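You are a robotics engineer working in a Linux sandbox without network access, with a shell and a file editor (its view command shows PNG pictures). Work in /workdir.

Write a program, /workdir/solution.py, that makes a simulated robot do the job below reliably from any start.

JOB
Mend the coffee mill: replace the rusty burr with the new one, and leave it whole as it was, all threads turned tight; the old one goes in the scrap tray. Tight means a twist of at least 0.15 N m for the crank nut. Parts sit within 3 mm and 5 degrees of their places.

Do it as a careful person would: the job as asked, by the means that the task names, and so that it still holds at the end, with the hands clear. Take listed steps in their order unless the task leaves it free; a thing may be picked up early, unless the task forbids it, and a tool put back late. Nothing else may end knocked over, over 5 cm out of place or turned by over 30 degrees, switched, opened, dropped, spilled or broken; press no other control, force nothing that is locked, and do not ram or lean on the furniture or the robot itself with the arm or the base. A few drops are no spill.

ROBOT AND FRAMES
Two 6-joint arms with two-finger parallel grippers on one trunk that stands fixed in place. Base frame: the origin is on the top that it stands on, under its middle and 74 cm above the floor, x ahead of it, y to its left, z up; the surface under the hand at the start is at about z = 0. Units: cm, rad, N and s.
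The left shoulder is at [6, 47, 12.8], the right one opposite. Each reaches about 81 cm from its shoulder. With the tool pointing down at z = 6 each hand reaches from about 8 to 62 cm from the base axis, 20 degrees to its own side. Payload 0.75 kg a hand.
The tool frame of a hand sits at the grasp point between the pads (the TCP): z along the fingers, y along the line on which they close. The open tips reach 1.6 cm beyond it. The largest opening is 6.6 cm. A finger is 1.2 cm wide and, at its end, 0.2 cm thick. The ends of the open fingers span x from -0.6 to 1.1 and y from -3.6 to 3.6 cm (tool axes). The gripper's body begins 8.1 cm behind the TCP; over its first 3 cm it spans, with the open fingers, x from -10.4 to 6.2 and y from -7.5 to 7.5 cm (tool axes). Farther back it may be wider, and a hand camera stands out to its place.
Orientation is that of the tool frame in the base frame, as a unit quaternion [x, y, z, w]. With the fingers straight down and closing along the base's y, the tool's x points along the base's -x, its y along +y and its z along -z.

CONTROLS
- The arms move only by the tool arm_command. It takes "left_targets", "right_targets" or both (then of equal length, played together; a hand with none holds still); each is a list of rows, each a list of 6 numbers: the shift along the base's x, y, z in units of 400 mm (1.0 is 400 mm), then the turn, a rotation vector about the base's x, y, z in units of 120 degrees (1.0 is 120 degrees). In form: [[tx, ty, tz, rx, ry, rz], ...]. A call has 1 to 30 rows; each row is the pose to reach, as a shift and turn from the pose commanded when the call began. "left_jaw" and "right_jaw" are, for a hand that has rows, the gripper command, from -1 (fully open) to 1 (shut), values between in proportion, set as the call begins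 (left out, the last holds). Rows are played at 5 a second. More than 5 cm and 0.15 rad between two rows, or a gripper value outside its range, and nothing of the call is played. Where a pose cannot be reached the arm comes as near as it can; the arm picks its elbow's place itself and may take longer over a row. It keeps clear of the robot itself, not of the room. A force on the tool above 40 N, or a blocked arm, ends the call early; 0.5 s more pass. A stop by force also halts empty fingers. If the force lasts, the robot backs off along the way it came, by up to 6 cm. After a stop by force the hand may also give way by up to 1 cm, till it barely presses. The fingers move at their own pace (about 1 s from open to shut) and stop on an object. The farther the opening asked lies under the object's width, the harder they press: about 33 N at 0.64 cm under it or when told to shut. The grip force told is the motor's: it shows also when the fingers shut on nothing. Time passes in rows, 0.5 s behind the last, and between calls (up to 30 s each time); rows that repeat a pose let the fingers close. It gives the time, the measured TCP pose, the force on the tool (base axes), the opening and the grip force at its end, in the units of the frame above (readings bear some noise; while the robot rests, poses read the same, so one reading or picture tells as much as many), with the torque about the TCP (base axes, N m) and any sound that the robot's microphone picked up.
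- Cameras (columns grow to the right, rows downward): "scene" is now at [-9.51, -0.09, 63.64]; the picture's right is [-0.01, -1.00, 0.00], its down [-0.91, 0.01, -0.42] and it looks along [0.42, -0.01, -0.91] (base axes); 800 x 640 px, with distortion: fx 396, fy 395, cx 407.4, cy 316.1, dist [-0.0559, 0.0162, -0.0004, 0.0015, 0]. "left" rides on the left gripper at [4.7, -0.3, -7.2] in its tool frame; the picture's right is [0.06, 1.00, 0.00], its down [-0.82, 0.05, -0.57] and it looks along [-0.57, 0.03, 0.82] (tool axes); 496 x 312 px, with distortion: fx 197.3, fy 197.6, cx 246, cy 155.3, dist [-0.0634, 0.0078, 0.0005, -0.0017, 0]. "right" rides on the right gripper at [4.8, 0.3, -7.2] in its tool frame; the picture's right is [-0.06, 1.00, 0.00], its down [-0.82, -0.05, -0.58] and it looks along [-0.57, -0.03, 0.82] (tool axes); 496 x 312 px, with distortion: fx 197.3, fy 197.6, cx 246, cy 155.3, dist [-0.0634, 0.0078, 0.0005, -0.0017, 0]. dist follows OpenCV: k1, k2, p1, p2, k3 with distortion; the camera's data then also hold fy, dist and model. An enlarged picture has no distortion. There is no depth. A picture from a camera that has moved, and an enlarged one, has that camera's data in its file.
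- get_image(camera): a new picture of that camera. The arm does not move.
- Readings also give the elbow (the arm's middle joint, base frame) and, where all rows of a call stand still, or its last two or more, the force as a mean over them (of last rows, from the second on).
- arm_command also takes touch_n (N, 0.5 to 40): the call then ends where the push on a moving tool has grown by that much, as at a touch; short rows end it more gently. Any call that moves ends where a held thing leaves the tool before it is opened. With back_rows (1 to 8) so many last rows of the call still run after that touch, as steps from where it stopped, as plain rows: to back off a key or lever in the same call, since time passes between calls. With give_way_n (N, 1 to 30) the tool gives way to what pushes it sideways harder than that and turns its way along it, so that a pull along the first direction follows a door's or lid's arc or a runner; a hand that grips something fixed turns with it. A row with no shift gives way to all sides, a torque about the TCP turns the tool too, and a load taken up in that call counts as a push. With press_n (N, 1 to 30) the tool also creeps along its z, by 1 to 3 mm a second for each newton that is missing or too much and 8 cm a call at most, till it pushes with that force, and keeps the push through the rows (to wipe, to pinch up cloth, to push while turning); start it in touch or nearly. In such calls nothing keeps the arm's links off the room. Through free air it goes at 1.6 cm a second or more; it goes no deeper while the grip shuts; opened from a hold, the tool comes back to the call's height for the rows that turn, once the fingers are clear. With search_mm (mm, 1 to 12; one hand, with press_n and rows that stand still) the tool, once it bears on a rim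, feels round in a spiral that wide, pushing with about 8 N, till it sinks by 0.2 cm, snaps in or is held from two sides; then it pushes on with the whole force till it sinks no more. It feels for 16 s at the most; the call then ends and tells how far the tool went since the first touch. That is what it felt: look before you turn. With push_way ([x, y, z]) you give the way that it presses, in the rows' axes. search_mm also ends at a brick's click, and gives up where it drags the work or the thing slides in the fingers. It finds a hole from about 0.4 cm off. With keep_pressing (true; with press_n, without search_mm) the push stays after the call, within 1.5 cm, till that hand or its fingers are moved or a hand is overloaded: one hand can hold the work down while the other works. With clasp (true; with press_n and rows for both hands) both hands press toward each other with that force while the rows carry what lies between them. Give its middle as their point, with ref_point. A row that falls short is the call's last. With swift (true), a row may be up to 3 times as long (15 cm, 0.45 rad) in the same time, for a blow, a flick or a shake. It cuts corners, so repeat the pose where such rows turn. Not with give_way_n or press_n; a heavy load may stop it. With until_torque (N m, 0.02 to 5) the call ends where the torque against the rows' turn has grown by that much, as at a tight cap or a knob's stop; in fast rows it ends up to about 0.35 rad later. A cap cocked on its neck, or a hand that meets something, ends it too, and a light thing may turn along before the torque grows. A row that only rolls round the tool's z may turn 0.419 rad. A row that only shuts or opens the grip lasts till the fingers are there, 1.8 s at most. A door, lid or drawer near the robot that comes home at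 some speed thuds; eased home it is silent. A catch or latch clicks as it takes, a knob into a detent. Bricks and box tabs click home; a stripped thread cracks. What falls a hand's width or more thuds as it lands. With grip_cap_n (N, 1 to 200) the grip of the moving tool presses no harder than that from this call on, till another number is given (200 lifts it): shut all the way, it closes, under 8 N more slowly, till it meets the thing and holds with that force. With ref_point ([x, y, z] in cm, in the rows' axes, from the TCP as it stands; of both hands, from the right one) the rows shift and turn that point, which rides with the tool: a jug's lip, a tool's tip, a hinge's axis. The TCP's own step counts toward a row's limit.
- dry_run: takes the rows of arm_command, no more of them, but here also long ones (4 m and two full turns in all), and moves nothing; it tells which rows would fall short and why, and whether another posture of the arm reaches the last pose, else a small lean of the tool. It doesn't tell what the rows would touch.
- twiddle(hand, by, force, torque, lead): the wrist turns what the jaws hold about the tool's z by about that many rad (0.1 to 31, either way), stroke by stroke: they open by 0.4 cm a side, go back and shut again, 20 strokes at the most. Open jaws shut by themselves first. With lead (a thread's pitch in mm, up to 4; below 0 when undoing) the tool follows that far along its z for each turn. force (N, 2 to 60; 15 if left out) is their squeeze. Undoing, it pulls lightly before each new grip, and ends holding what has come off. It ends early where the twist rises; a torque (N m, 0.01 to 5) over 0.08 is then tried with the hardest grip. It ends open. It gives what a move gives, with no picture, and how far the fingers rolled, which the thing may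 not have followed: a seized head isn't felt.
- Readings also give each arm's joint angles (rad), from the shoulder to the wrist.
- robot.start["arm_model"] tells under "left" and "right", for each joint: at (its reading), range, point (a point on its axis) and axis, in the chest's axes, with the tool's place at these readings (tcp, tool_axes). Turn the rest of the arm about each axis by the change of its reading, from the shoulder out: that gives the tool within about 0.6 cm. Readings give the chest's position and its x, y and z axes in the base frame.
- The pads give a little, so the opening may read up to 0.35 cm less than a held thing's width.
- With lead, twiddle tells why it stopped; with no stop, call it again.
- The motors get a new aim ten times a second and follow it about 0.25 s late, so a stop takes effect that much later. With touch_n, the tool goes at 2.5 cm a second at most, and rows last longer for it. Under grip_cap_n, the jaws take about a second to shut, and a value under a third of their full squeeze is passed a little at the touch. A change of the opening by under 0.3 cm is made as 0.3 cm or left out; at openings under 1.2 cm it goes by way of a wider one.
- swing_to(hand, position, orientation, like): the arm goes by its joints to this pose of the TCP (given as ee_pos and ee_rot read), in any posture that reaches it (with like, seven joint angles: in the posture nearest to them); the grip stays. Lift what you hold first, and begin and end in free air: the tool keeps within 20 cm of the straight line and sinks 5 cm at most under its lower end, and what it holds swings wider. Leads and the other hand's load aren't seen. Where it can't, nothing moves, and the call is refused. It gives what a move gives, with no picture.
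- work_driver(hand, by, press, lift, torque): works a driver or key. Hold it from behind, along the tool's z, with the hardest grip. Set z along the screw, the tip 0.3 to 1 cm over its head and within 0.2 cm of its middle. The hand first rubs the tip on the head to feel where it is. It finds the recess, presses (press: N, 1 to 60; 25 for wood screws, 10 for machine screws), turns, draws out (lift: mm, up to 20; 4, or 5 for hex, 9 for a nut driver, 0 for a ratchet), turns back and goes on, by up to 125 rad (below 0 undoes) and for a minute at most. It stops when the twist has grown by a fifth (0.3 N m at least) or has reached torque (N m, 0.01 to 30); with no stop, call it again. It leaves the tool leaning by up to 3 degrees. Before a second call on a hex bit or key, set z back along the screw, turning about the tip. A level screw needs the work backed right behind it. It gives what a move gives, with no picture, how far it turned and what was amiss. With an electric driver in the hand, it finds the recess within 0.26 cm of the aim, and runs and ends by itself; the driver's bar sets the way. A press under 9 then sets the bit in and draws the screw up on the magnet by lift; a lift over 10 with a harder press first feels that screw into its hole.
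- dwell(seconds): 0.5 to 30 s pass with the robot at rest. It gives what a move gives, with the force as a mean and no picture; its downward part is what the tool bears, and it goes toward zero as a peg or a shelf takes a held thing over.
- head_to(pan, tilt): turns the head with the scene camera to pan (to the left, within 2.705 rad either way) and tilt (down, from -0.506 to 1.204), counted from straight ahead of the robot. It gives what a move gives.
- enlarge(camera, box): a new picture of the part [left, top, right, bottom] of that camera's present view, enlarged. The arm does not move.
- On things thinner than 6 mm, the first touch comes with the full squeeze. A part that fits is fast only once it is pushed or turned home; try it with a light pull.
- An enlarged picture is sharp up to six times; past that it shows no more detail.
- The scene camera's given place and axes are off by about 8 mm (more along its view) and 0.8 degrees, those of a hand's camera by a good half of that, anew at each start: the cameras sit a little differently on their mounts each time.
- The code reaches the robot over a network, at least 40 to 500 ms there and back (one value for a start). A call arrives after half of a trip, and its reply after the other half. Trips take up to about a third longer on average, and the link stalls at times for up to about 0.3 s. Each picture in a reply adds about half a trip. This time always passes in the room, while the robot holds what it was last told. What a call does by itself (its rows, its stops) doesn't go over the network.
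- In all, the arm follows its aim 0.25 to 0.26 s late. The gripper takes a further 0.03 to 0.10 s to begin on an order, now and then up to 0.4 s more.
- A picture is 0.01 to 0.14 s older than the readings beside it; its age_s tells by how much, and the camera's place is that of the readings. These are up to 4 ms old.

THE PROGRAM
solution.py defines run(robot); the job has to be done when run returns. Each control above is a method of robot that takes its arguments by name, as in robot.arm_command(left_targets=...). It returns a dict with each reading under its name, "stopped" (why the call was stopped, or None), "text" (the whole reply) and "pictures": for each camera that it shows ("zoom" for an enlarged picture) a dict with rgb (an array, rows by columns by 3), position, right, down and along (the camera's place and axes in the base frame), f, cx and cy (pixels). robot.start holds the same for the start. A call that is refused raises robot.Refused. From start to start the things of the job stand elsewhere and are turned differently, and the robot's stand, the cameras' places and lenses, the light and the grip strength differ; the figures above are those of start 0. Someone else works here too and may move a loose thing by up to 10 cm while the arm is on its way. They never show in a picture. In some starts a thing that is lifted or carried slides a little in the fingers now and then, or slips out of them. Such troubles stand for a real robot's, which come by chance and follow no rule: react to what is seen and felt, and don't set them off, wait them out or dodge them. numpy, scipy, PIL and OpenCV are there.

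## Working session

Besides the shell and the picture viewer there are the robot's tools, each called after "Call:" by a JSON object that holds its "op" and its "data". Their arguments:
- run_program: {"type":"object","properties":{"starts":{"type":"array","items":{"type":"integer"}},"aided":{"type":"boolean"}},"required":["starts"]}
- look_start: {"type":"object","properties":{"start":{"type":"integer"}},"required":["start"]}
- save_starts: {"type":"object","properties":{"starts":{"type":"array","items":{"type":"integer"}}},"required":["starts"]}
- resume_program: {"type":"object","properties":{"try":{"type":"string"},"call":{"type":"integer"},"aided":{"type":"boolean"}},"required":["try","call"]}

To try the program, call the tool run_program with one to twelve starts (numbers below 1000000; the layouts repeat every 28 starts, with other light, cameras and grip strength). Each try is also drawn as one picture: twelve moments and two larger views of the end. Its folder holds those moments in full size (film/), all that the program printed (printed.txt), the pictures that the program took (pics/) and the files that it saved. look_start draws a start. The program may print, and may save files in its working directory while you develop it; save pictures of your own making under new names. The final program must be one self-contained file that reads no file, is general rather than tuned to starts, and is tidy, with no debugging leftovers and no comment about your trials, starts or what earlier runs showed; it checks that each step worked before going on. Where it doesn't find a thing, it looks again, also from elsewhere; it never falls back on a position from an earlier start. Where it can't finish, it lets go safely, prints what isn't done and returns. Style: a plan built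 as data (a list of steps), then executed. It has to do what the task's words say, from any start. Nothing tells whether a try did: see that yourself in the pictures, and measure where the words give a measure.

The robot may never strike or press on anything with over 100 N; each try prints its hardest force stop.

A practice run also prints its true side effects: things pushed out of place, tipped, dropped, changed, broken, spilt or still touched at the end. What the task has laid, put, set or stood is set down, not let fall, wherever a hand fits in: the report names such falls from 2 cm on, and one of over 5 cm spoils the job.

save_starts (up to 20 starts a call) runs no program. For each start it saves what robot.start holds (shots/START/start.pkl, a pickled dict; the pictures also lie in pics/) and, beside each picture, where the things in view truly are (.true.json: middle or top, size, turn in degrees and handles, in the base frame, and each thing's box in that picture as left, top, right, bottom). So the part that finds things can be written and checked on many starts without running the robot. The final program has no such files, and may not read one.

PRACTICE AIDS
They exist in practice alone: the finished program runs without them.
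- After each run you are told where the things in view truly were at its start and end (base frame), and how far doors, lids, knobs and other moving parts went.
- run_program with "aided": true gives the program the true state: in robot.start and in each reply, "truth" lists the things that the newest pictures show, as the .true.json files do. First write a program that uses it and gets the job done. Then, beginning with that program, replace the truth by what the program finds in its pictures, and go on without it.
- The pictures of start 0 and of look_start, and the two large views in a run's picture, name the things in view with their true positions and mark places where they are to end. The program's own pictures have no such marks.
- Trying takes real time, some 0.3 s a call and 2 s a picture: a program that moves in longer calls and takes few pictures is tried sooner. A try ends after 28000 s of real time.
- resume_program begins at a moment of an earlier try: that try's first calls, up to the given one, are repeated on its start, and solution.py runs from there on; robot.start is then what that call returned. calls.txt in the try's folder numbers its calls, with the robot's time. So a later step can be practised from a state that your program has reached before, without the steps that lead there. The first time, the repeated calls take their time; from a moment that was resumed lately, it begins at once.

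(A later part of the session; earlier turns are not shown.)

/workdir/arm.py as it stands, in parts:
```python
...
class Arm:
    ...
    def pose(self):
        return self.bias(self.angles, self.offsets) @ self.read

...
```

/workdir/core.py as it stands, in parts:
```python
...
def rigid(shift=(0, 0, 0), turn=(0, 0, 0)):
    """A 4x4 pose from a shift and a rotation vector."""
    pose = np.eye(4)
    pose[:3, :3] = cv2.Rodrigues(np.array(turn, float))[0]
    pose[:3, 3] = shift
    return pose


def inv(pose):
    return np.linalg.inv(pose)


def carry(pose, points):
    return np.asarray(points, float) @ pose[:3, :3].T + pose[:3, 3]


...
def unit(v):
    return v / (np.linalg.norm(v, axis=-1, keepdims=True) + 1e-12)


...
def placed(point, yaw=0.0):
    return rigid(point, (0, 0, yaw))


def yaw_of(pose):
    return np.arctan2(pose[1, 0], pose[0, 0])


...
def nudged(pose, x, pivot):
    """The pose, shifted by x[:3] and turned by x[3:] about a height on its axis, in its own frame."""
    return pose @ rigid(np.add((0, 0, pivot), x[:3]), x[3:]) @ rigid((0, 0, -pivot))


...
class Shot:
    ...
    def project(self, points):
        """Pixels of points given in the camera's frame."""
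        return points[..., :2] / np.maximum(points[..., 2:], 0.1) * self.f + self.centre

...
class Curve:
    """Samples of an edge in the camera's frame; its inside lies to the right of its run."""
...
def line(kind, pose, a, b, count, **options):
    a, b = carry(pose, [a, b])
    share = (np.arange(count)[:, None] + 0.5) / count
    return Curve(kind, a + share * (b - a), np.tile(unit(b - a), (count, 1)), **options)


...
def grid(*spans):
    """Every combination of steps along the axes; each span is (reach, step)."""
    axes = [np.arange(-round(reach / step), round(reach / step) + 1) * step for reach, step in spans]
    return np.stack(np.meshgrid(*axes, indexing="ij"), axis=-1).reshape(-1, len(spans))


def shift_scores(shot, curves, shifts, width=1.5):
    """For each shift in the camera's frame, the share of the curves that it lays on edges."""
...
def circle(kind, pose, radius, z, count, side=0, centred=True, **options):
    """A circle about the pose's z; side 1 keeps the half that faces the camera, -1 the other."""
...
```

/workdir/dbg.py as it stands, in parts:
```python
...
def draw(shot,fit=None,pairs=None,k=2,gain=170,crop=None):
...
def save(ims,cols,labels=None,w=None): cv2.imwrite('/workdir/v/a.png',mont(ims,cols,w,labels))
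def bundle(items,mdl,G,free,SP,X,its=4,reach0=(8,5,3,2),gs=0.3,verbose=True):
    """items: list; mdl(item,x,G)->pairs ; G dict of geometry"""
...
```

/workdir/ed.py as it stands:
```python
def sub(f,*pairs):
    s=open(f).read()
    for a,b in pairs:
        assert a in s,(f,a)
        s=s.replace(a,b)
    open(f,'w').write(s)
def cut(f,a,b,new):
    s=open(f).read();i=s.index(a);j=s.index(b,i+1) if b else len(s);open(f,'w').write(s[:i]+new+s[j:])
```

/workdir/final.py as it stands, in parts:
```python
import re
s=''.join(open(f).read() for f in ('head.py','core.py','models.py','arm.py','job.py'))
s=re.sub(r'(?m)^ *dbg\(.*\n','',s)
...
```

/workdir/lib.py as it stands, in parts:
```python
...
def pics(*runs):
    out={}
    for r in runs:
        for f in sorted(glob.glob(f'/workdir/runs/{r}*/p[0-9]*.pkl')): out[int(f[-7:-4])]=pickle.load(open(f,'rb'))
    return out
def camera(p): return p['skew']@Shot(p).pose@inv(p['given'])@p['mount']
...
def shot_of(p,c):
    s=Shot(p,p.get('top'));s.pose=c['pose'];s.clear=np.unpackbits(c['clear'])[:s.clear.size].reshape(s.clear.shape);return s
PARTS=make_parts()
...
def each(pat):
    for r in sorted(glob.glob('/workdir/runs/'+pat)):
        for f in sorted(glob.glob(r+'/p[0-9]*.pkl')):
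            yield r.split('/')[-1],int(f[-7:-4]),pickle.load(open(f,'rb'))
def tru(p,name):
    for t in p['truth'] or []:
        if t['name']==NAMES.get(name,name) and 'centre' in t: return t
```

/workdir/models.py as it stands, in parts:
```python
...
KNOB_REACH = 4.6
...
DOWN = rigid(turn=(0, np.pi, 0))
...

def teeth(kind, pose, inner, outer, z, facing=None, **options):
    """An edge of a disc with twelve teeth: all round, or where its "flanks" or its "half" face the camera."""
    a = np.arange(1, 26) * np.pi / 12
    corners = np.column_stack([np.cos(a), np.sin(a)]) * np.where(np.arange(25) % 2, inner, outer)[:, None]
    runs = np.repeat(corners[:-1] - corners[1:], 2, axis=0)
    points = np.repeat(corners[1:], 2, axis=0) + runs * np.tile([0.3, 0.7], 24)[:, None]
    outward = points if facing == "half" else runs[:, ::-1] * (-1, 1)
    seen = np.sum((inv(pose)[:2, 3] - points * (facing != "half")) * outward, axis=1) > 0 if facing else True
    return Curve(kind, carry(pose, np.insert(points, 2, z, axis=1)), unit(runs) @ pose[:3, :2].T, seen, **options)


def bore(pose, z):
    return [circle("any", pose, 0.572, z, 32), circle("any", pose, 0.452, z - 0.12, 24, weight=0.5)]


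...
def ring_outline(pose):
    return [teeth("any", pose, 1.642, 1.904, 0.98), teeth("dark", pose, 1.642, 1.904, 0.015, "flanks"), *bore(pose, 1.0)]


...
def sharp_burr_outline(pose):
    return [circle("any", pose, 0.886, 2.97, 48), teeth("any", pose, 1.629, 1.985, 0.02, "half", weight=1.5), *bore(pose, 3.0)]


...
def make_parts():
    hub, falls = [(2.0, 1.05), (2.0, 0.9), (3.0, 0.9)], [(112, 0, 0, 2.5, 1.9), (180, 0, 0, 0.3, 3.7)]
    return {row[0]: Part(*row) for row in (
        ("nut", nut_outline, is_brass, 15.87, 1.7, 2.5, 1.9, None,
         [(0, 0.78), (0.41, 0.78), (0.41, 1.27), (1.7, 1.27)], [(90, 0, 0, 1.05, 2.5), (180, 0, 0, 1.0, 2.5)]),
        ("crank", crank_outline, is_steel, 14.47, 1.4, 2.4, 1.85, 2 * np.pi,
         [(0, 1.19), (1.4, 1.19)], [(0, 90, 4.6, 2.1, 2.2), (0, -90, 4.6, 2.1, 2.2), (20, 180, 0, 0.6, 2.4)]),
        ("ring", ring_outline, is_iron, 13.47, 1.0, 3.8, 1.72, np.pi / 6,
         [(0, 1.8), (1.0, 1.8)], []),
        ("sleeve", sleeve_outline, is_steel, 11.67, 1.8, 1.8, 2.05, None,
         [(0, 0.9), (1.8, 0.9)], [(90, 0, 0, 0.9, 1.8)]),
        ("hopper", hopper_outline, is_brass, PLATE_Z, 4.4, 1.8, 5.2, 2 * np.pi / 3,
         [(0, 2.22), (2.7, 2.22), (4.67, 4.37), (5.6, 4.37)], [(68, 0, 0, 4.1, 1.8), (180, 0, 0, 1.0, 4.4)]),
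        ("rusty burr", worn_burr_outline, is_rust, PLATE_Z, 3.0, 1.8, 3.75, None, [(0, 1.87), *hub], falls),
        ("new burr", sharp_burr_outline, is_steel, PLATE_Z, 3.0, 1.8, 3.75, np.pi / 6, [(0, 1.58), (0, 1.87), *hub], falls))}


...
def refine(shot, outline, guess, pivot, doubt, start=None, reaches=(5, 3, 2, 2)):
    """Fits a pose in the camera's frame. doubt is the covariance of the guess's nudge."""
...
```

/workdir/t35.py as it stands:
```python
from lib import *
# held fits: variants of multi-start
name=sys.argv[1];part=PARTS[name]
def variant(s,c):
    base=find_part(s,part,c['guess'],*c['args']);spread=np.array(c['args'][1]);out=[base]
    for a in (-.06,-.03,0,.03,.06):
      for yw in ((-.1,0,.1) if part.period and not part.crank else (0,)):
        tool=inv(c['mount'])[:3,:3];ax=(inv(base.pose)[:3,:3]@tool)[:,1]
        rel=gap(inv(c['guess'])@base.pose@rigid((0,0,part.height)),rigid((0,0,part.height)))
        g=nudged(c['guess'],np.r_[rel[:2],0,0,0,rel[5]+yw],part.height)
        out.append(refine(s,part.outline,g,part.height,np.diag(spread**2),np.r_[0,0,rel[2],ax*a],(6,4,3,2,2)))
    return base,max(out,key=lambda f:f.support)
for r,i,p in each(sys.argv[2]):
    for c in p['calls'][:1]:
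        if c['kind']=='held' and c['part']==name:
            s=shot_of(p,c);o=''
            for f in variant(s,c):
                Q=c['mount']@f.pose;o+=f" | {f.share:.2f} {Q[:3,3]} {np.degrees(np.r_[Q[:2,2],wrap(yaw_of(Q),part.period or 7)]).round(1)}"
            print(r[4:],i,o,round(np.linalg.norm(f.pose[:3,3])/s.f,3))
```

```bash
cd /workdir && cat > t36.py <<'E'
from lib import *
part=PARTS['new burr'];items=[]
for r,i,p in each('0[23][09]_*'):
    for c in p['calls'][:1]:
        if c.get('part')=='new burr' and c['kind'] in('held','part') and p['tag'][-1]!='s' and c['fit'] is not None and 'start33' not in r and r>'029':
            items.append((shot_of(p,c),c['fit'],c['kind']))
print(len(items))
items=items[::2]
def mdl(S,x,G):
    P=nudged(S[1],x,3)
    return [(S[0],k) for k in [circle("any",P,G['r'],2.97,48),teeth("any",P,G['i'],G['o'],0.02,"half",weight=1.5),*bore(P,3.0),teeth("any",P,G['i2'],G['o2'],G['z2'],"half",weight=1.5)]]
G,F=bundle(items,mdl,dict(r=.886,i=1.629,o=1.985,i2=.9,o2=1.13,z2=2.0),['r','i','o','i2','o2','z2'],[.1,.1,.1,.01,.01,.05],[None]*len(items),its=5,reach0=(4,3,2))
ims=[]
for S,f in list(zip(items,F))[::4][:8]:
    s=S[0];mid=carry(S[1],(0,0,1.7));ims.append(cv2.resize(draw(s,f,k=2,crop=(*s.project(mid),2.2*s.f/mid[2])),(400,400),interpolation=cv2.INTER_AREA))
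save(ims,4)
E
python t36.py
```

```text
104
{'r': (0.888, 0.001), 'i': (1.621, 0.002), 'o': (2.028, 0.003), 'i2': (0.937, 0.003), 'o2': (1.084, 0.003), 'z2': (1.952, 0.005)} share 0.64 rms 0.49
```

View /workdir/v/a.png

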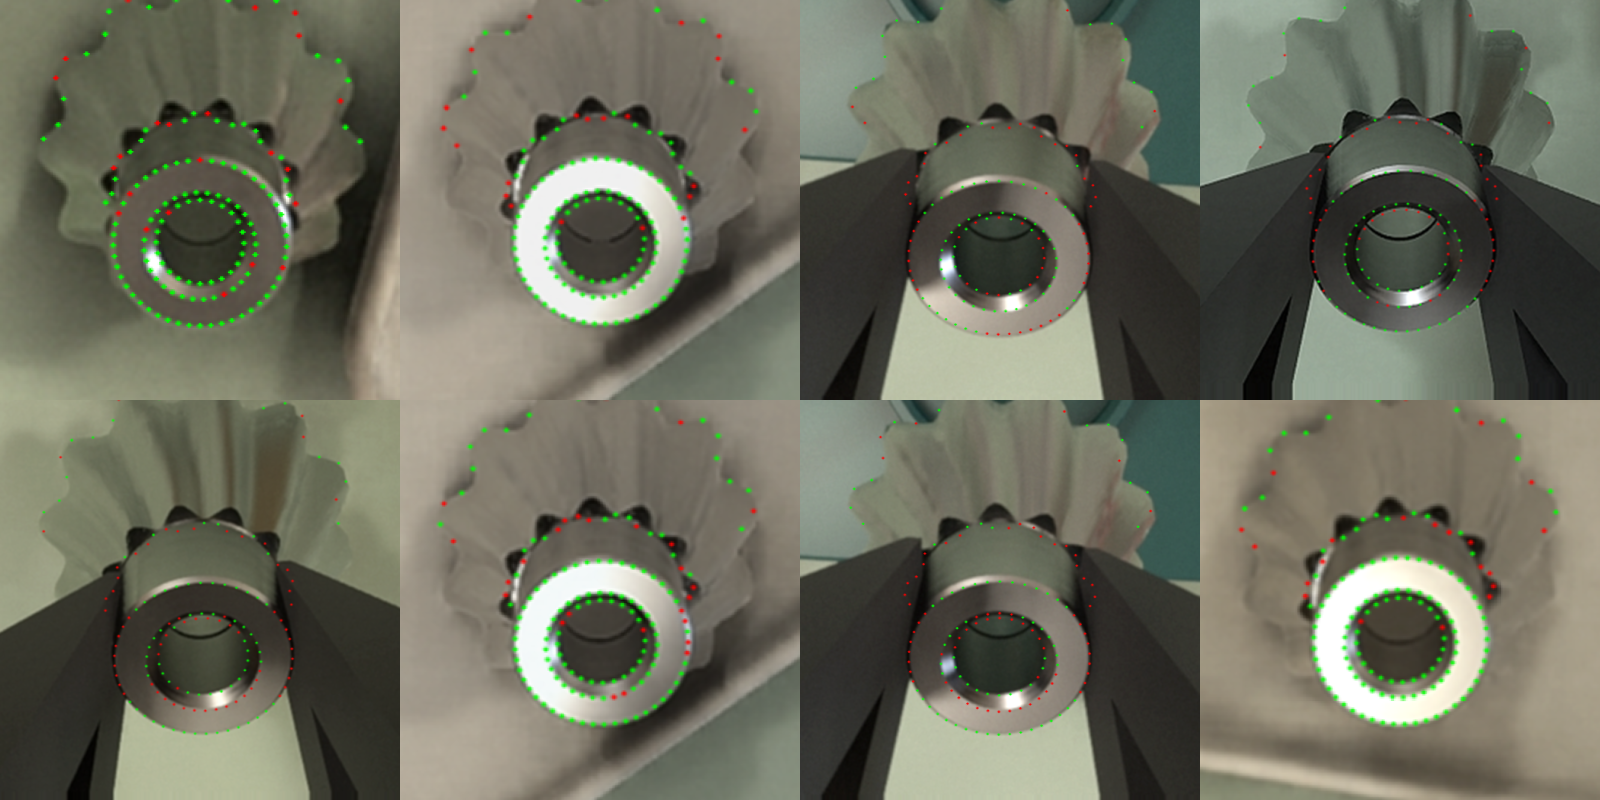

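```bash
cd /workdir && sed -i 's/teeth("any",P,G\[.i2.\]/teeth("dark",P,G["i2"]/; s/i2=.9,o2=1.13/i2=.95,o2=1.3/; s/\[::4\]\[:8\]/[::7][:4]/' t36.py && python t36.py
```

```text
104
{'r': (0.888, 0.001), 'i': (1.619, 0.002), 'o': (2.023, 0.003), 'i2': (1.005, 0.005), 'o2': (1.264, 0.007), 'z2': (2.082, 0.006)} share 0.59 rms 0.47
```

View /workdir/v/a.png

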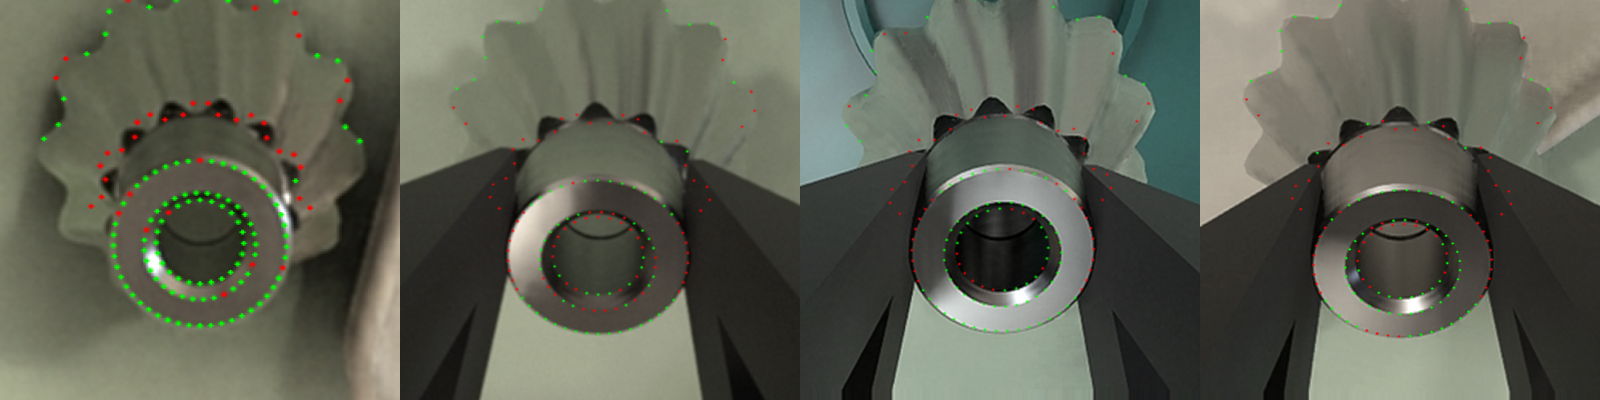

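```bash
cd /workdir && sed -i 's/teeth("dark",P,G/teeth("dark",P@placed((0,0,0),G["t"]),G/; s/i2=.95,o2=1.3/t=.26,i2=.9,o2=1.22/; s/\[.r.,.i.,/["t","r","i",/' t36.py && python t36.py
```

```text
104
{'t': (0.294, 0.001), 'r': (0.888, 0.001), 'i': (1.619, 0.002), 'o': (2.023, 0.003), 'i2': (0.936, 0.003), 'o2': (1.184, 0.003), 'z2': (1.777, 0.006)} share 0.64 rms 0.48
```

View /workdir/v/a.png

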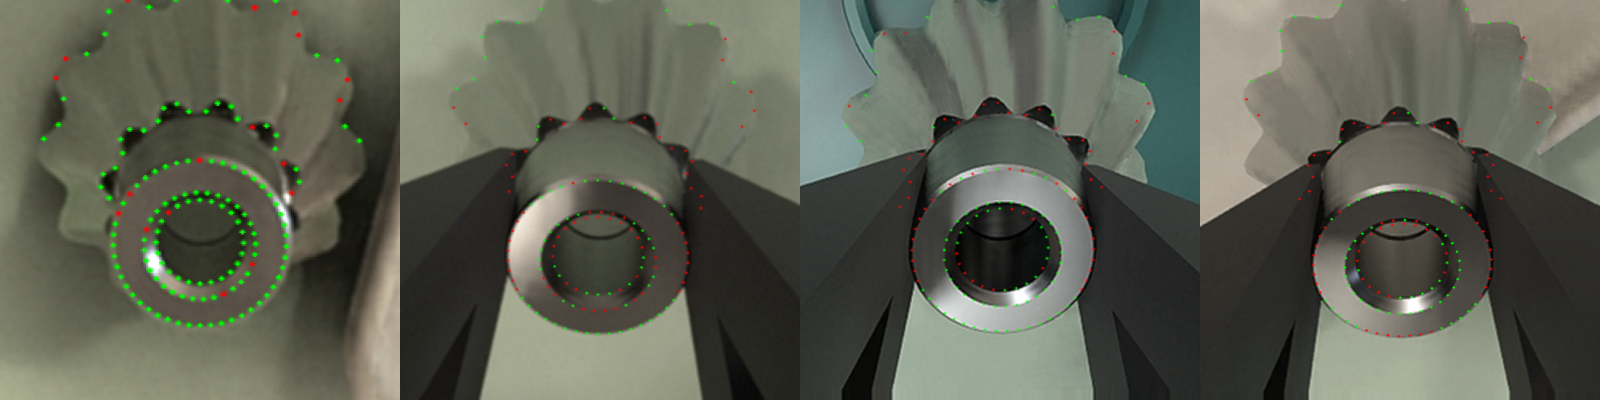

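```bash
cd /workdir && cat > t36.py <<'E'
from lib import *
part=PARTS['new burr'];items=[]
for r,i,p in each('0[23][09]_*'):
    for c in p['calls'][:1]:
        if c.get('part')=='new burr' and c['kind'] in('held','part') and p['tag'][-1]!='s' and c['fit'] is not None and 'start33' not in r and r>'029':
            items.append((shot_of(p,c),c['fit'],c['kind']))
H=[x for x in items if x[2]=='held'];O=[x for x in items if x[2]!='held'];print(len(H),len(O))
items=H[::2]+O[::3]
def wavy(kind,pose,mid,swing,z,twist=0,skew=0,flat=0,**o):
    a=(np.arange(72)+.5)*np.pi/36
    def pt(a): return np.column_stack([np.cos(a+twist),np.sin(a+twist)])*(mid+swing*np.cos(12*a)+skew*np.sin(24*a)+flat*np.cos(24*a))[:,None]
    P=pt(a);seen=unit(P)@unit(inv(pose)[:2,3])>0.3
    return Curve(kind,carry(pose,np.insert(P,2,z,axis=1)),unit(pt(a-.01)-pt(a+.01))@pose[:3,:2].T,seen,**o)
def mdl(S,x,G):
    P=nudged(S[1],x,3)
    return [(S[0],k) for k in [circle("any",P,G['r'],2.97,48),wavy("any",P,G['m'],G['s'],0.02,0,G['k'],G['f'],weight=1.5),*bore(P,3.0),wavy("dark",P,G['m2'],G['s2'],G['z2'],G['t'],weight=1.5)]]
G,F=bundle(items,mdl,dict(r=.886,m=1.82,s=.15,k=0,f=0,m2=1.06,s2=.1,z2=1.75,t=.29),['r','m','s','k','f','m2','s2','z2','t'],[.1,.1,.1,.01,.01,.05],[None]*len(items),its=7,reach0=(5,3,2))
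ims=[]
for S,f in list(zip(items,F))[::5][:8]:
    s=S[0];mid=carry(S[1],(0,0,1.3));ims.append(cv2.resize(draw(s,f,k=2,crop=(*s.project(mid),2.3*s.f/mid[2])),(400,400),interpolation=cv2.INTER_AREA))
save(ims,4)
E
python t36.py
```

```text
60 44
{'r': (0.888, 0.001), 'm': (1.837, 0.003), 's': (0.141, 0.001), 'k': (0.006, 0.001), 'f': (-0.005, 0.002), 'm2': (1.053, 0.002), 's2': (0.072, 0.002), 'z2': (1.658, 0.007), 't': (0.292, 0.002)} share 0.48 rms 0.49
```

View /workdir/v/a.png

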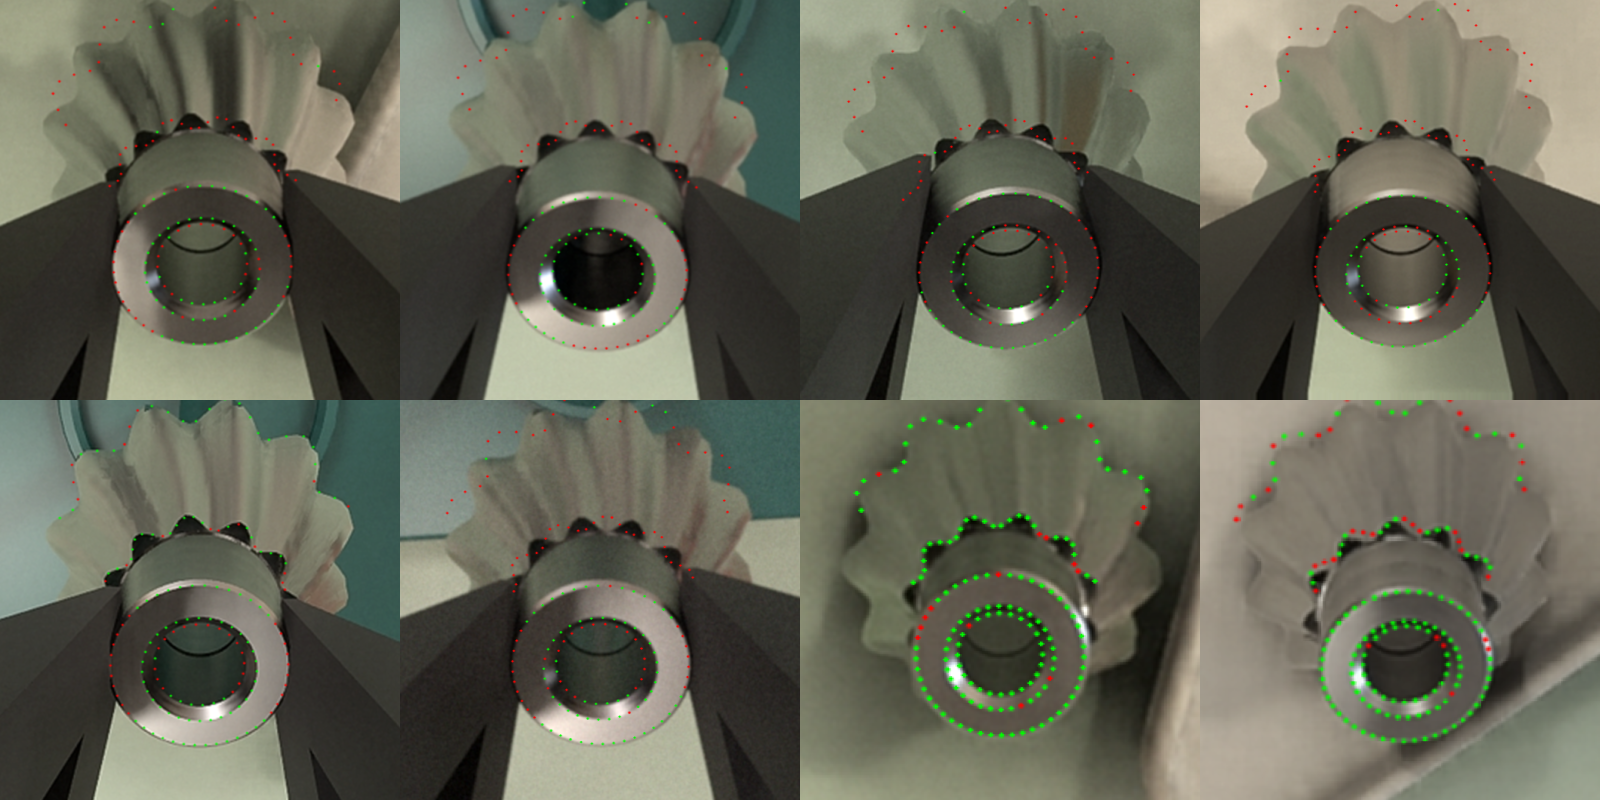

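```bash
cd /workdir && sed -i 's/mid+swing/mid-swing/' t36.py && python t36.py
```

```text
60 44
{'r': (0.885, 0.001), 'm': (1.796, 0.002), 's': (0.141, 0.001), 'k': (0.001, 0.001), 'f': (-0.004, 0.001), 'm2': (1.027, 0.001), 's2': (0.085, 0.001), 'z2': (1.658, 0.003), 't': (0.313, 0.001)} share 0.75 rms 0.43
```

View /workdir/v/a.png

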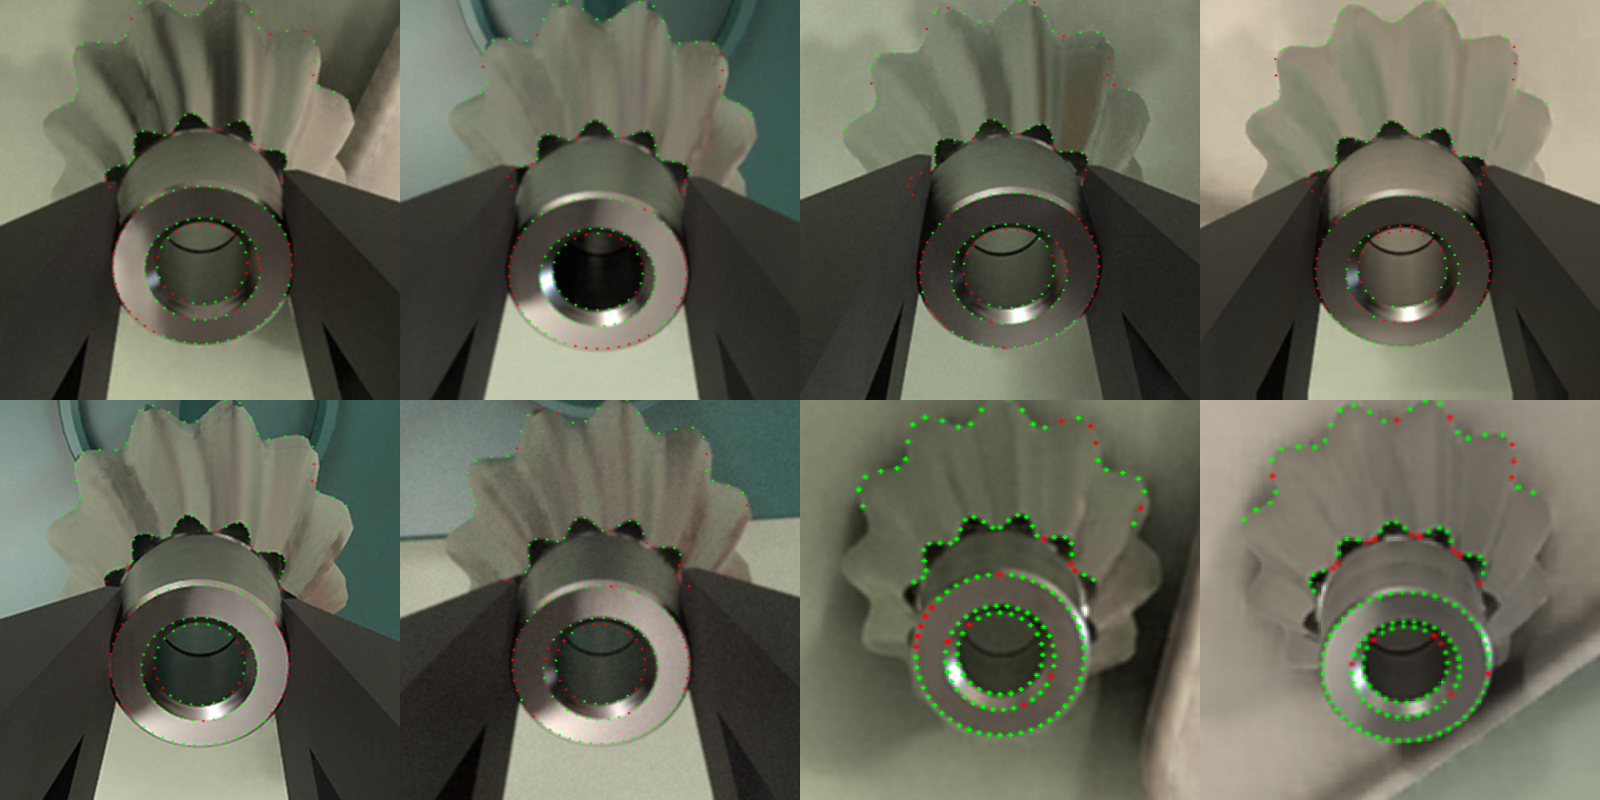

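```bash
cd /workdir && python - <<'E'
from ed import *
cut('models.py','def teeth(','def bore','''def teeth(kind, pose, inner, outer, z, near=False):
    """An edge of a disc with twelve pointed teeth; near keeps the flanks that face the camera."""
    a = np.arange(1, 26) * np.pi / 12
    corners = np.column_stack([np.cos(a), np.sin(a)]) * np.where(np.arange(25) % 2, inner, outer)[:, None]
    runs = np.repeat(corners[:-1] - corners[1:], 2, axis=0)
    points = np.repeat(corners[1:], 2, axis=0) + runs * np.tile([0.3, 0.7], 24)[:, None]
    seen = np.sum((inv(pose)[:2, 3] - points) * runs[:, ::-1] * (-1, 1), axis=1) > 0 if near else True
    return Curve(kind, carry(pose, np.insert(points, 2, z, axis=1)), unit(runs) @ pose[:3, :2].T, seen)


def flutes(pose, radius, depth, z, twist):
    """The near side of an edge with twelve rounded teeth."""
    def at(a):
        return np.column_stack([np.cos(a + twist), np.sin(a + twist)]) * (radius - depth * np.cos(12 * a))[:, None]

    a = (np.arange(72) + 0.5) * np.pi / 36
    seen = unit(at(a)) @ unit(inv(pose)[:2, 3]) > 0.2
    runs = unit(at(a - 0.01) - at(a + 0.01)) @ pose[:3, :2].T
    return Curve("any", carry(pose, np.insert(at(a), 2, z, axis=1)), runs, seen, 1.5)


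''')
sub('models.py',('0.015, "flanks")','0.015, near=True)'),
('''    return [circle("any", pose, 0.886, 2.97, 48), teeth("any", pose, 1.629, 1.985, 0.02, "half", weight=1.5), *bore(pose, 3.0)]''',
'''    return [circle("any", pose, 0.886, 2.97, 48), *bore(pose, 3.0),
            flutes(pose, 1.796, 0.141, 0.02, 0), flutes(pose, 1.027, 0.085, 1.66, 0.313)]'''),
("[(2.0, 1.05), (2.0, 0.9), (3.0, 0.9)]","[(1.66, 1.08), (1.66, 0.9), (3.0, 0.9)]"))
E
python t35.py 'new burr' '030_start3[13]' | sed -E 's/ +/ /g' > /tmp/o35 & python t33.py 'new burr'; python t27.py lying;wait; cat /tmp/o35
```

```text
023_start6/6 new burr False 0.79 [24.7, -33.9, 1.9]
027_start6/6 new burr False 0.81 [24.7, -33.9, 1.9]
027_start6/44 new burr False 0.86 [24.7, -33.9, 1.9]
new burr 51 [0.   0.71 0.89]
time 0.4724531349382902
027_start2/58 ring t0 good 0.00 wrong 0.30 fall None
027_start2/59 ring t0 good 0.00 wrong 0.30 fall None
('crank', True) 12 score 0.92 1.01 lead 0.24 0.45 wrongmax 0.88
('hopper', True) 3 score 0.6 0.69 lead 0.23 0.33 wrongmax 0.36
('new burr', True) 3 score 0.83 0.86 lead 0.38 0.48 wrongmax 0.44
('nut', True) 12 score 1.09 1.25 lead 0.25 0.46 wrongmax 0.88
('ring', False) 3 score 0.0 0.0 lead -0.3 -0.3 wrongmax 0.3
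('ring', True) 9 score 0.89 1.17 lead 0.89 1.17 wrongmax 0.0
('rusty burr', True) 3 score 1.11 1.14 lead 0.37 0.42 wrongmax 0.75
('sleeve', True) 6 score 0.74 1.04 lead 0.06 0.43 wrongmax 0.69
dt 0.909543514251709
start31 56 | 0.74 [0.07 0. 3.58] [-1.1 0.3 -6.6] | 0.74 [0.07 0. 3.58] [-1.1 0.3 -6.6] 0.019
start31 58 | 0.70 [0.08 0.01 3.55] [-0.8 0.1 -6.7] | 0.70 [0.08 0.01 3.55] [-0.8 0.1 -6.7] 0.019
start31 61 | 0.74 [0.25 0.03 3.96] [-0.2 -0.2 -7.7] | 0.74 [0.25 0.03 3.96] [-0.2 -0.2 -7.7] 0.02
start31 62 | 0.81 [0.24 0.03 4.02] [-0.5 -0. -7.6] | 0.82 [0.24 0.03 4.02] [-0.5 -0. -7.6] 0.02
start31 64 | 0.83 [0.24 0.03 4.01] [-0.4 -0. -7.6] | 0.83 [0.24 0.03 4.01] [-0.4 -0. -7.6] 0.02
start31 65 | 0.83 [0.24 0.03 4.02] [-0.4 -0. -7.6] | 0.83 [0.24 0.03 4.02] [-0.4 -0. -7.6] 0.02
start33 60 | 0.73 [0.21 0.04 3.64] [-0.5 -0.5 0.5] | 0.73 [0.21 0.04 3.64] [-0.5 -0.5 0.5] 0.019
start33 61 | 0.76 [0.2 0.03 3.69] [-0.6 -0.3 0.6] | 0.77 [0.2 0.03 3.69] [-0.6 -0.3 0.6] 0.02
start33 63 | 0.73 [0.19 0.02 3.73] [-0.9 -0.2 0.6] | 0.73 [0.19 0.02 3.73] [-0.9 -0.2 0.6] 0.019
start33 64 | 0.72 [0.22 0.04 3.59] [-0.2 -0.5 0.5] | 0.73 [0.22 0.03 3.58] [-0.2 -0.5 0.6] 0.02
start33 65 | 0.73 [0.22 0.03 3.6 ] [-0.4 -0.3 0.6] | 0.74 [0.22 0.03 3.6 ] [-0.4 -0.2 0.6] 0.019
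start33 66 | 0.57 [0.2 0.03 3.49] [ 1.7 -0.1 -0.9] | 0.71 [0.21 0.03 3.64] [-0.3 -0.3 0.6] 0.019
start33 67 | 0.69 [0.21 0.03 3.61] [-0.3 -0.3 0.6] | 0.70 [0.22 0.03 3.61] [-0.4 -0.3 0.7] 0.019
start33 69 | 0.80 [0.19 0.02 3.69] [-0.5 -0.1 0.6] | 0.80 [0.19 0.02 3.69] [-0.5 -0.1 0.6] 0.019
start33 77 | 0.81 [0.02 0.02 3.8 ] [-0.6 -0. -9.2] | 0.81 [0.02 0.02 3.8 ] [-0.6 -0. -9.2] 0.019
start33 78 | 0.78 [0.01 0.01 3.83] [-0.8 -0. -9.2] | 0.78 [0.01 0.01 3.83] [-0.8 -0. -9.1] 0.019
start33 80 | 0.81 [0.01 0.01 3.82] [-0.8 0. -9.1] | 0.81 [0.01 0.01 3.82] [-0.7 -0. -9.1] 0.019
start33 81 | 0.81 [0.02 0.01 3.82] [-0.7 -0. -9.2] | 0.81 [0.02 0.01 3.82] [-0.7 -0. -9.3] 0.019
```

```bash
cd /workdir && cat > t37.py <<'E'
from lib import *
def arm_outline(pose):
    knob = pose @ rigid((0, KNOB_REACH, 0))
    return [line("any", pose, (0.63, 3.4, 0.6), (0.63, 1.5, 0.6), 12), line("any", pose, (-0.63, 1.5, 0.6), (-0.63, 3.4, 0.6), 12),
            circle("warm", knob, 1.1, 2.32, 32, -1, False), circle("any", knob, 0.7, 3.06, 24, 0, False, weight=0.5)]
ims=[];lab=[]
for r in sorted(glob.glob('runs/029_*')+glob.glob('runs/030_*')):
    P=pics(r[5:]);out=[]
    for i,p in P.items():
        C=[c for c in p['calls'] if c['kind']=='mill'];t=tru(p,'crank')
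        if not C or p['tag'][-1]=='s' or not t or t['tilt']>0 or t['centre'][2]<15 or p['tag'].startswith('unscrew') or i>12 and p['tag'].startswith('survey'): continue
        c=C[-1];s=shot_of(p,c);base=c['fit']@rigid((0,0,14.47));s.pose=c['pose']
        M=s.pose@c['fit'];base=inv(s.pose)@placed(carry(M,(0,0,15))-(0,0,.53),yaw_of(M))
        yaws=grid((np.pi,.03))[:,0];near=grid((.06,.06),(.06,.06),(0,1))@base[:3,:3].T
        sc=[shift_scores(s,arm_outline(base@placed((0,0,0),y)),near).max() for y in yaws]
        f=refine(s,arm_outline,base@placed((0,0,0),yaws[np.argmax(sc)]),0,np.diag(np.square([.03,.03,.1,.01,.01,.1])))
        hy=np.degrees(yaw_of(s.pose@inv(p['hand']['mount'])@DOWN))
        out.append(f"{p['tag'][-1]}{hy:.0f}:{np.degrees(yaw_of(inv(base)@f.pose))-t['yaw']+90:.1f}({f.share:.2f},{f.support:.0f})")
        if r[-2:] in('33','30'): mid=carry(base,(0,2,1));ims.append(cv2.resize(draw(s,f,k=2,crop=(*s.project(mid),5*s.f/mid[2])),(260,260),interpolation=cv2.INTER_AREA));lab.append(out[-1])
    print(r[5:],*out)
save(ims,6,lab)
E
python t37.py
```

```text
029_start11 l-86:-2.5(0.47,25) l-29:0.2(0.46,25) r-0:-0.8(0.82,43) r-0:-1.6(0.72,38) r-1:-1.2(0.75,27) r85:-1.4(0.50,12) r45:-0.1(0.50,17) r-29:-2.0(0.65,35) r-23:-2.1(0.63,34)
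029_start18 r85:0.1(0.39,21) r28:149.1(0.34,18) l-1:-0.3(0.67,35) l0:-1.4(0.68,25) l-86:-0.0(0.38,22) l-46:-2.2(0.55,30)
029_start4 r86:0.2(0.45,24) r28:150.3(0.30,16) l0:-1.5(0.67,37) l0:-1.4(0.81,44) l0:-1.2(0.76,28) l-86:-0.1(0.63,38) l-64:98.9(0.12,7) l-27:-1.4(0.70,38)
029_start9 r86:2.2(0.42,22) r28:148.4(0.31,17) l-0:-2.2(0.71,38) l-0:-1.1(0.72,28) l-86:-0.2(0.47,28) l-27:-1.4(0.71,39)
030_start18 r85:-0.0(0.40,21) r28:150.7(0.34,18) l-1:-0.4(0.69,37) l0:-1.4(0.66,24) l-86:-0.4(0.38,23) l-46:-2.2(0.55,30) l-28:-0.6(0.63,35)
030_start29 l-86:-1.5(0.35,18) l-28:1.1(0.51,26) r0:-0.5(0.82,44) r0:-1.3(0.61,21) r87:-151.1(0.21,11) r46:-0.4(0.55,19)
030_start30 r86:0.6(0.40,21) r29:150.8(0.26,14) l1:-0.8(0.66,36) l1:-1.5(0.70,24) l-85:0.0(0.45,26) l-45:-1.9(0.58,32) l-28:-1.9(0.70,38)
030_start31 r86:-1.8(0.39,21) r29:131.3(0.30,15) l0:-1.5(0.73,39) l0:-1.0(0.79,31) l-86:-0.1(0.62,38) l80:-149.8(0.15,8) l-27:-1.4(0.66,36)
030_start33 l-87:-2.0(0.36,20) l-29:0.3(0.59,32) r-1:0.9(0.69,33) r-0:-1.1(0.81,27) r85:-149.0(0.23,13) r45:0.0(0.47,18) r-29:-1.8(0.58,31) r160:2.4(0.56,8) r-5:-0.5(0.80,27)
030_start35 r86:-178.5(0.46,25) r28:152.8(0.32,17) l-0:-2.8(0.61,33) l0:-1.3(0.79,29) l-86:-0.2(0.45,26) l79:-150.2(0.10,6) l-27:-0.9(0.65,35)
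030_start38 l-88:-1.9(0.42,22) l-30:0.3(0.56,30) r-2:-1.0(0.81,30) r-2:-1.4(0.67,23) r84:-1.8(0.48,11) r44:-0.8(0.45,17) r-31:-1.9(0.47,26) r160:1.4(0.60,8) r-8:-1.1(0.77,32)
030_start40 r85:1.1(0.44,23) r28:129.8(0.30,15) l-0:-1.1(0.49,13) l-1:-1.3(0.78,29) l-87:-0.2(0.52,30) l79:-150.0(0.23,13) l-25:-2.4(0.58,31)
```

View /workdir/v/a.png

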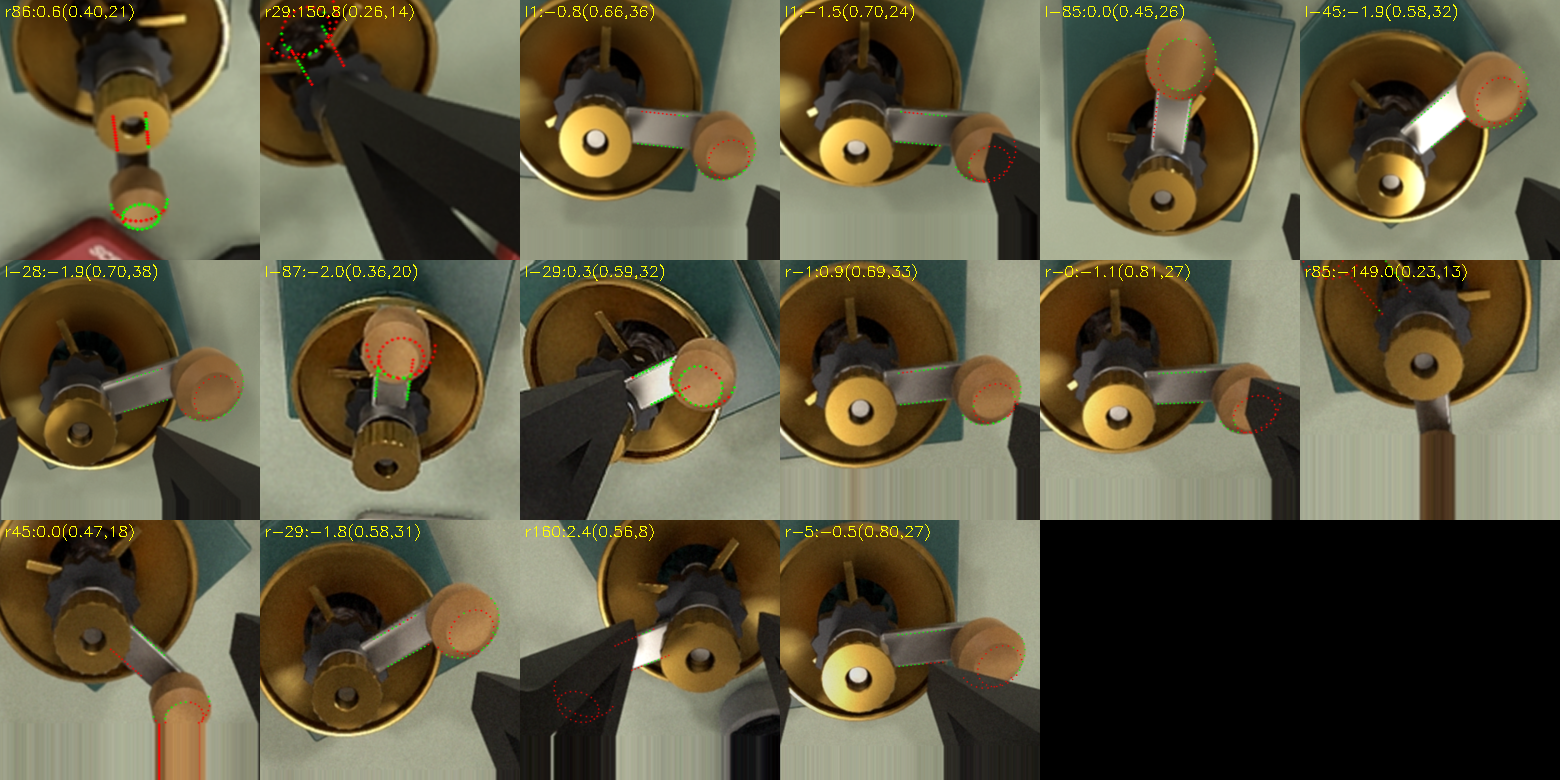

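```bash
cd /workdir && cat > t38.py <<'E'
from lib import *
def ao(pose,G):
    knob = pose @ rigid((0, G['R'], 0));w,z=G['w'],G['z']
    return [line("any", pose, (w, 3.4, z), (w, 1.5, z), 16), line("any", pose, (-w, 1.5, z), (-w, 3.4, z), 16),
            circle("warm", knob, G['r'], G['zk'], 32, -1, False,swell=.3)]
items=[]
for r in sorted(glob.glob('runs/029_*')+glob.glob('runs/030_*')):
    P=pics(r[5:])
    for i,p in P.items():
        C=[c for c in p['calls'] if c['kind']=='mill'];t=tru(p,'crank')
        if not C or p['tag'][-1]=='s' or not t or t['tilt']>0 or t['centre'][2]<15 or p['tag'].startswith('unscrew') or i>12 and p['tag'].startswith('survey') or i<5: continue
        c=C[-1];s=shot_of(p,c);M=s.pose@c['fit'];base=inv(s.pose)@placed(carry(M,(0,0,15))-(0,0,.53),yaw_of(M))
        hy=np.degrees(yaw_of(s.pose@inv(p['hand']['mount'])@DOWN))
        if -100<hy<10: items.append((s,base@placed((0,0,0),np.radians(t['yaw']-90)),hy,r[-2:]))
mdl=lambda S,x,G:[(S[0],k) for k in ao(nudged(S[1],x,0),G)]
G,F=bundle(items,mdl,dict(R=4.6,w=.63,z=.6,r=.8,zk=2.5),['R','w','z','r','zk'],[.03,.03,.03,.003,.003,.008],[None]*len(items),its=6,reach0=(4,3,2))
E=[]
for S in items:
    f=refine(S[0],lambda P:ao(P,G),S[1],0,np.diag(np.square([.03,.03,.05,.005,.005,.1])));E.append((S[2],np.degrees(f.nudge[5]),f.share,f.support))
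E=np.array(E)
for lo,hi in((-100,-70),(-70,-40),(-40,-15),(-15,10)):
    e=E[(E[:,0]>lo)&(E[:,0]<=hi)];print(lo,len(e),e[:,1].mean().round(2),e[:,1].std().round(2),np.abs(e[:,1]).max().round(2),e[:,2].min().round(2),e[:,3].min().round(2))
E
python t38.py
```

```text
{'R': (4.58, 0.006), 'w': (0.638, 0.001), 'z': (0.766, 0.014), 'r': (0.846, 0.003), 'zk': (2.513, 0.016)} share 0.74 rms 0.39
-100 8 0.16 0.13 0.34 0.56 29.76
-70 4 -0.27 0.46 0.66 0.14 2.19
-40 11 -0.13 0.44 0.74 0.66 32.87
-15 28 -0.26 0.67 1.84 0.48 15.4
```

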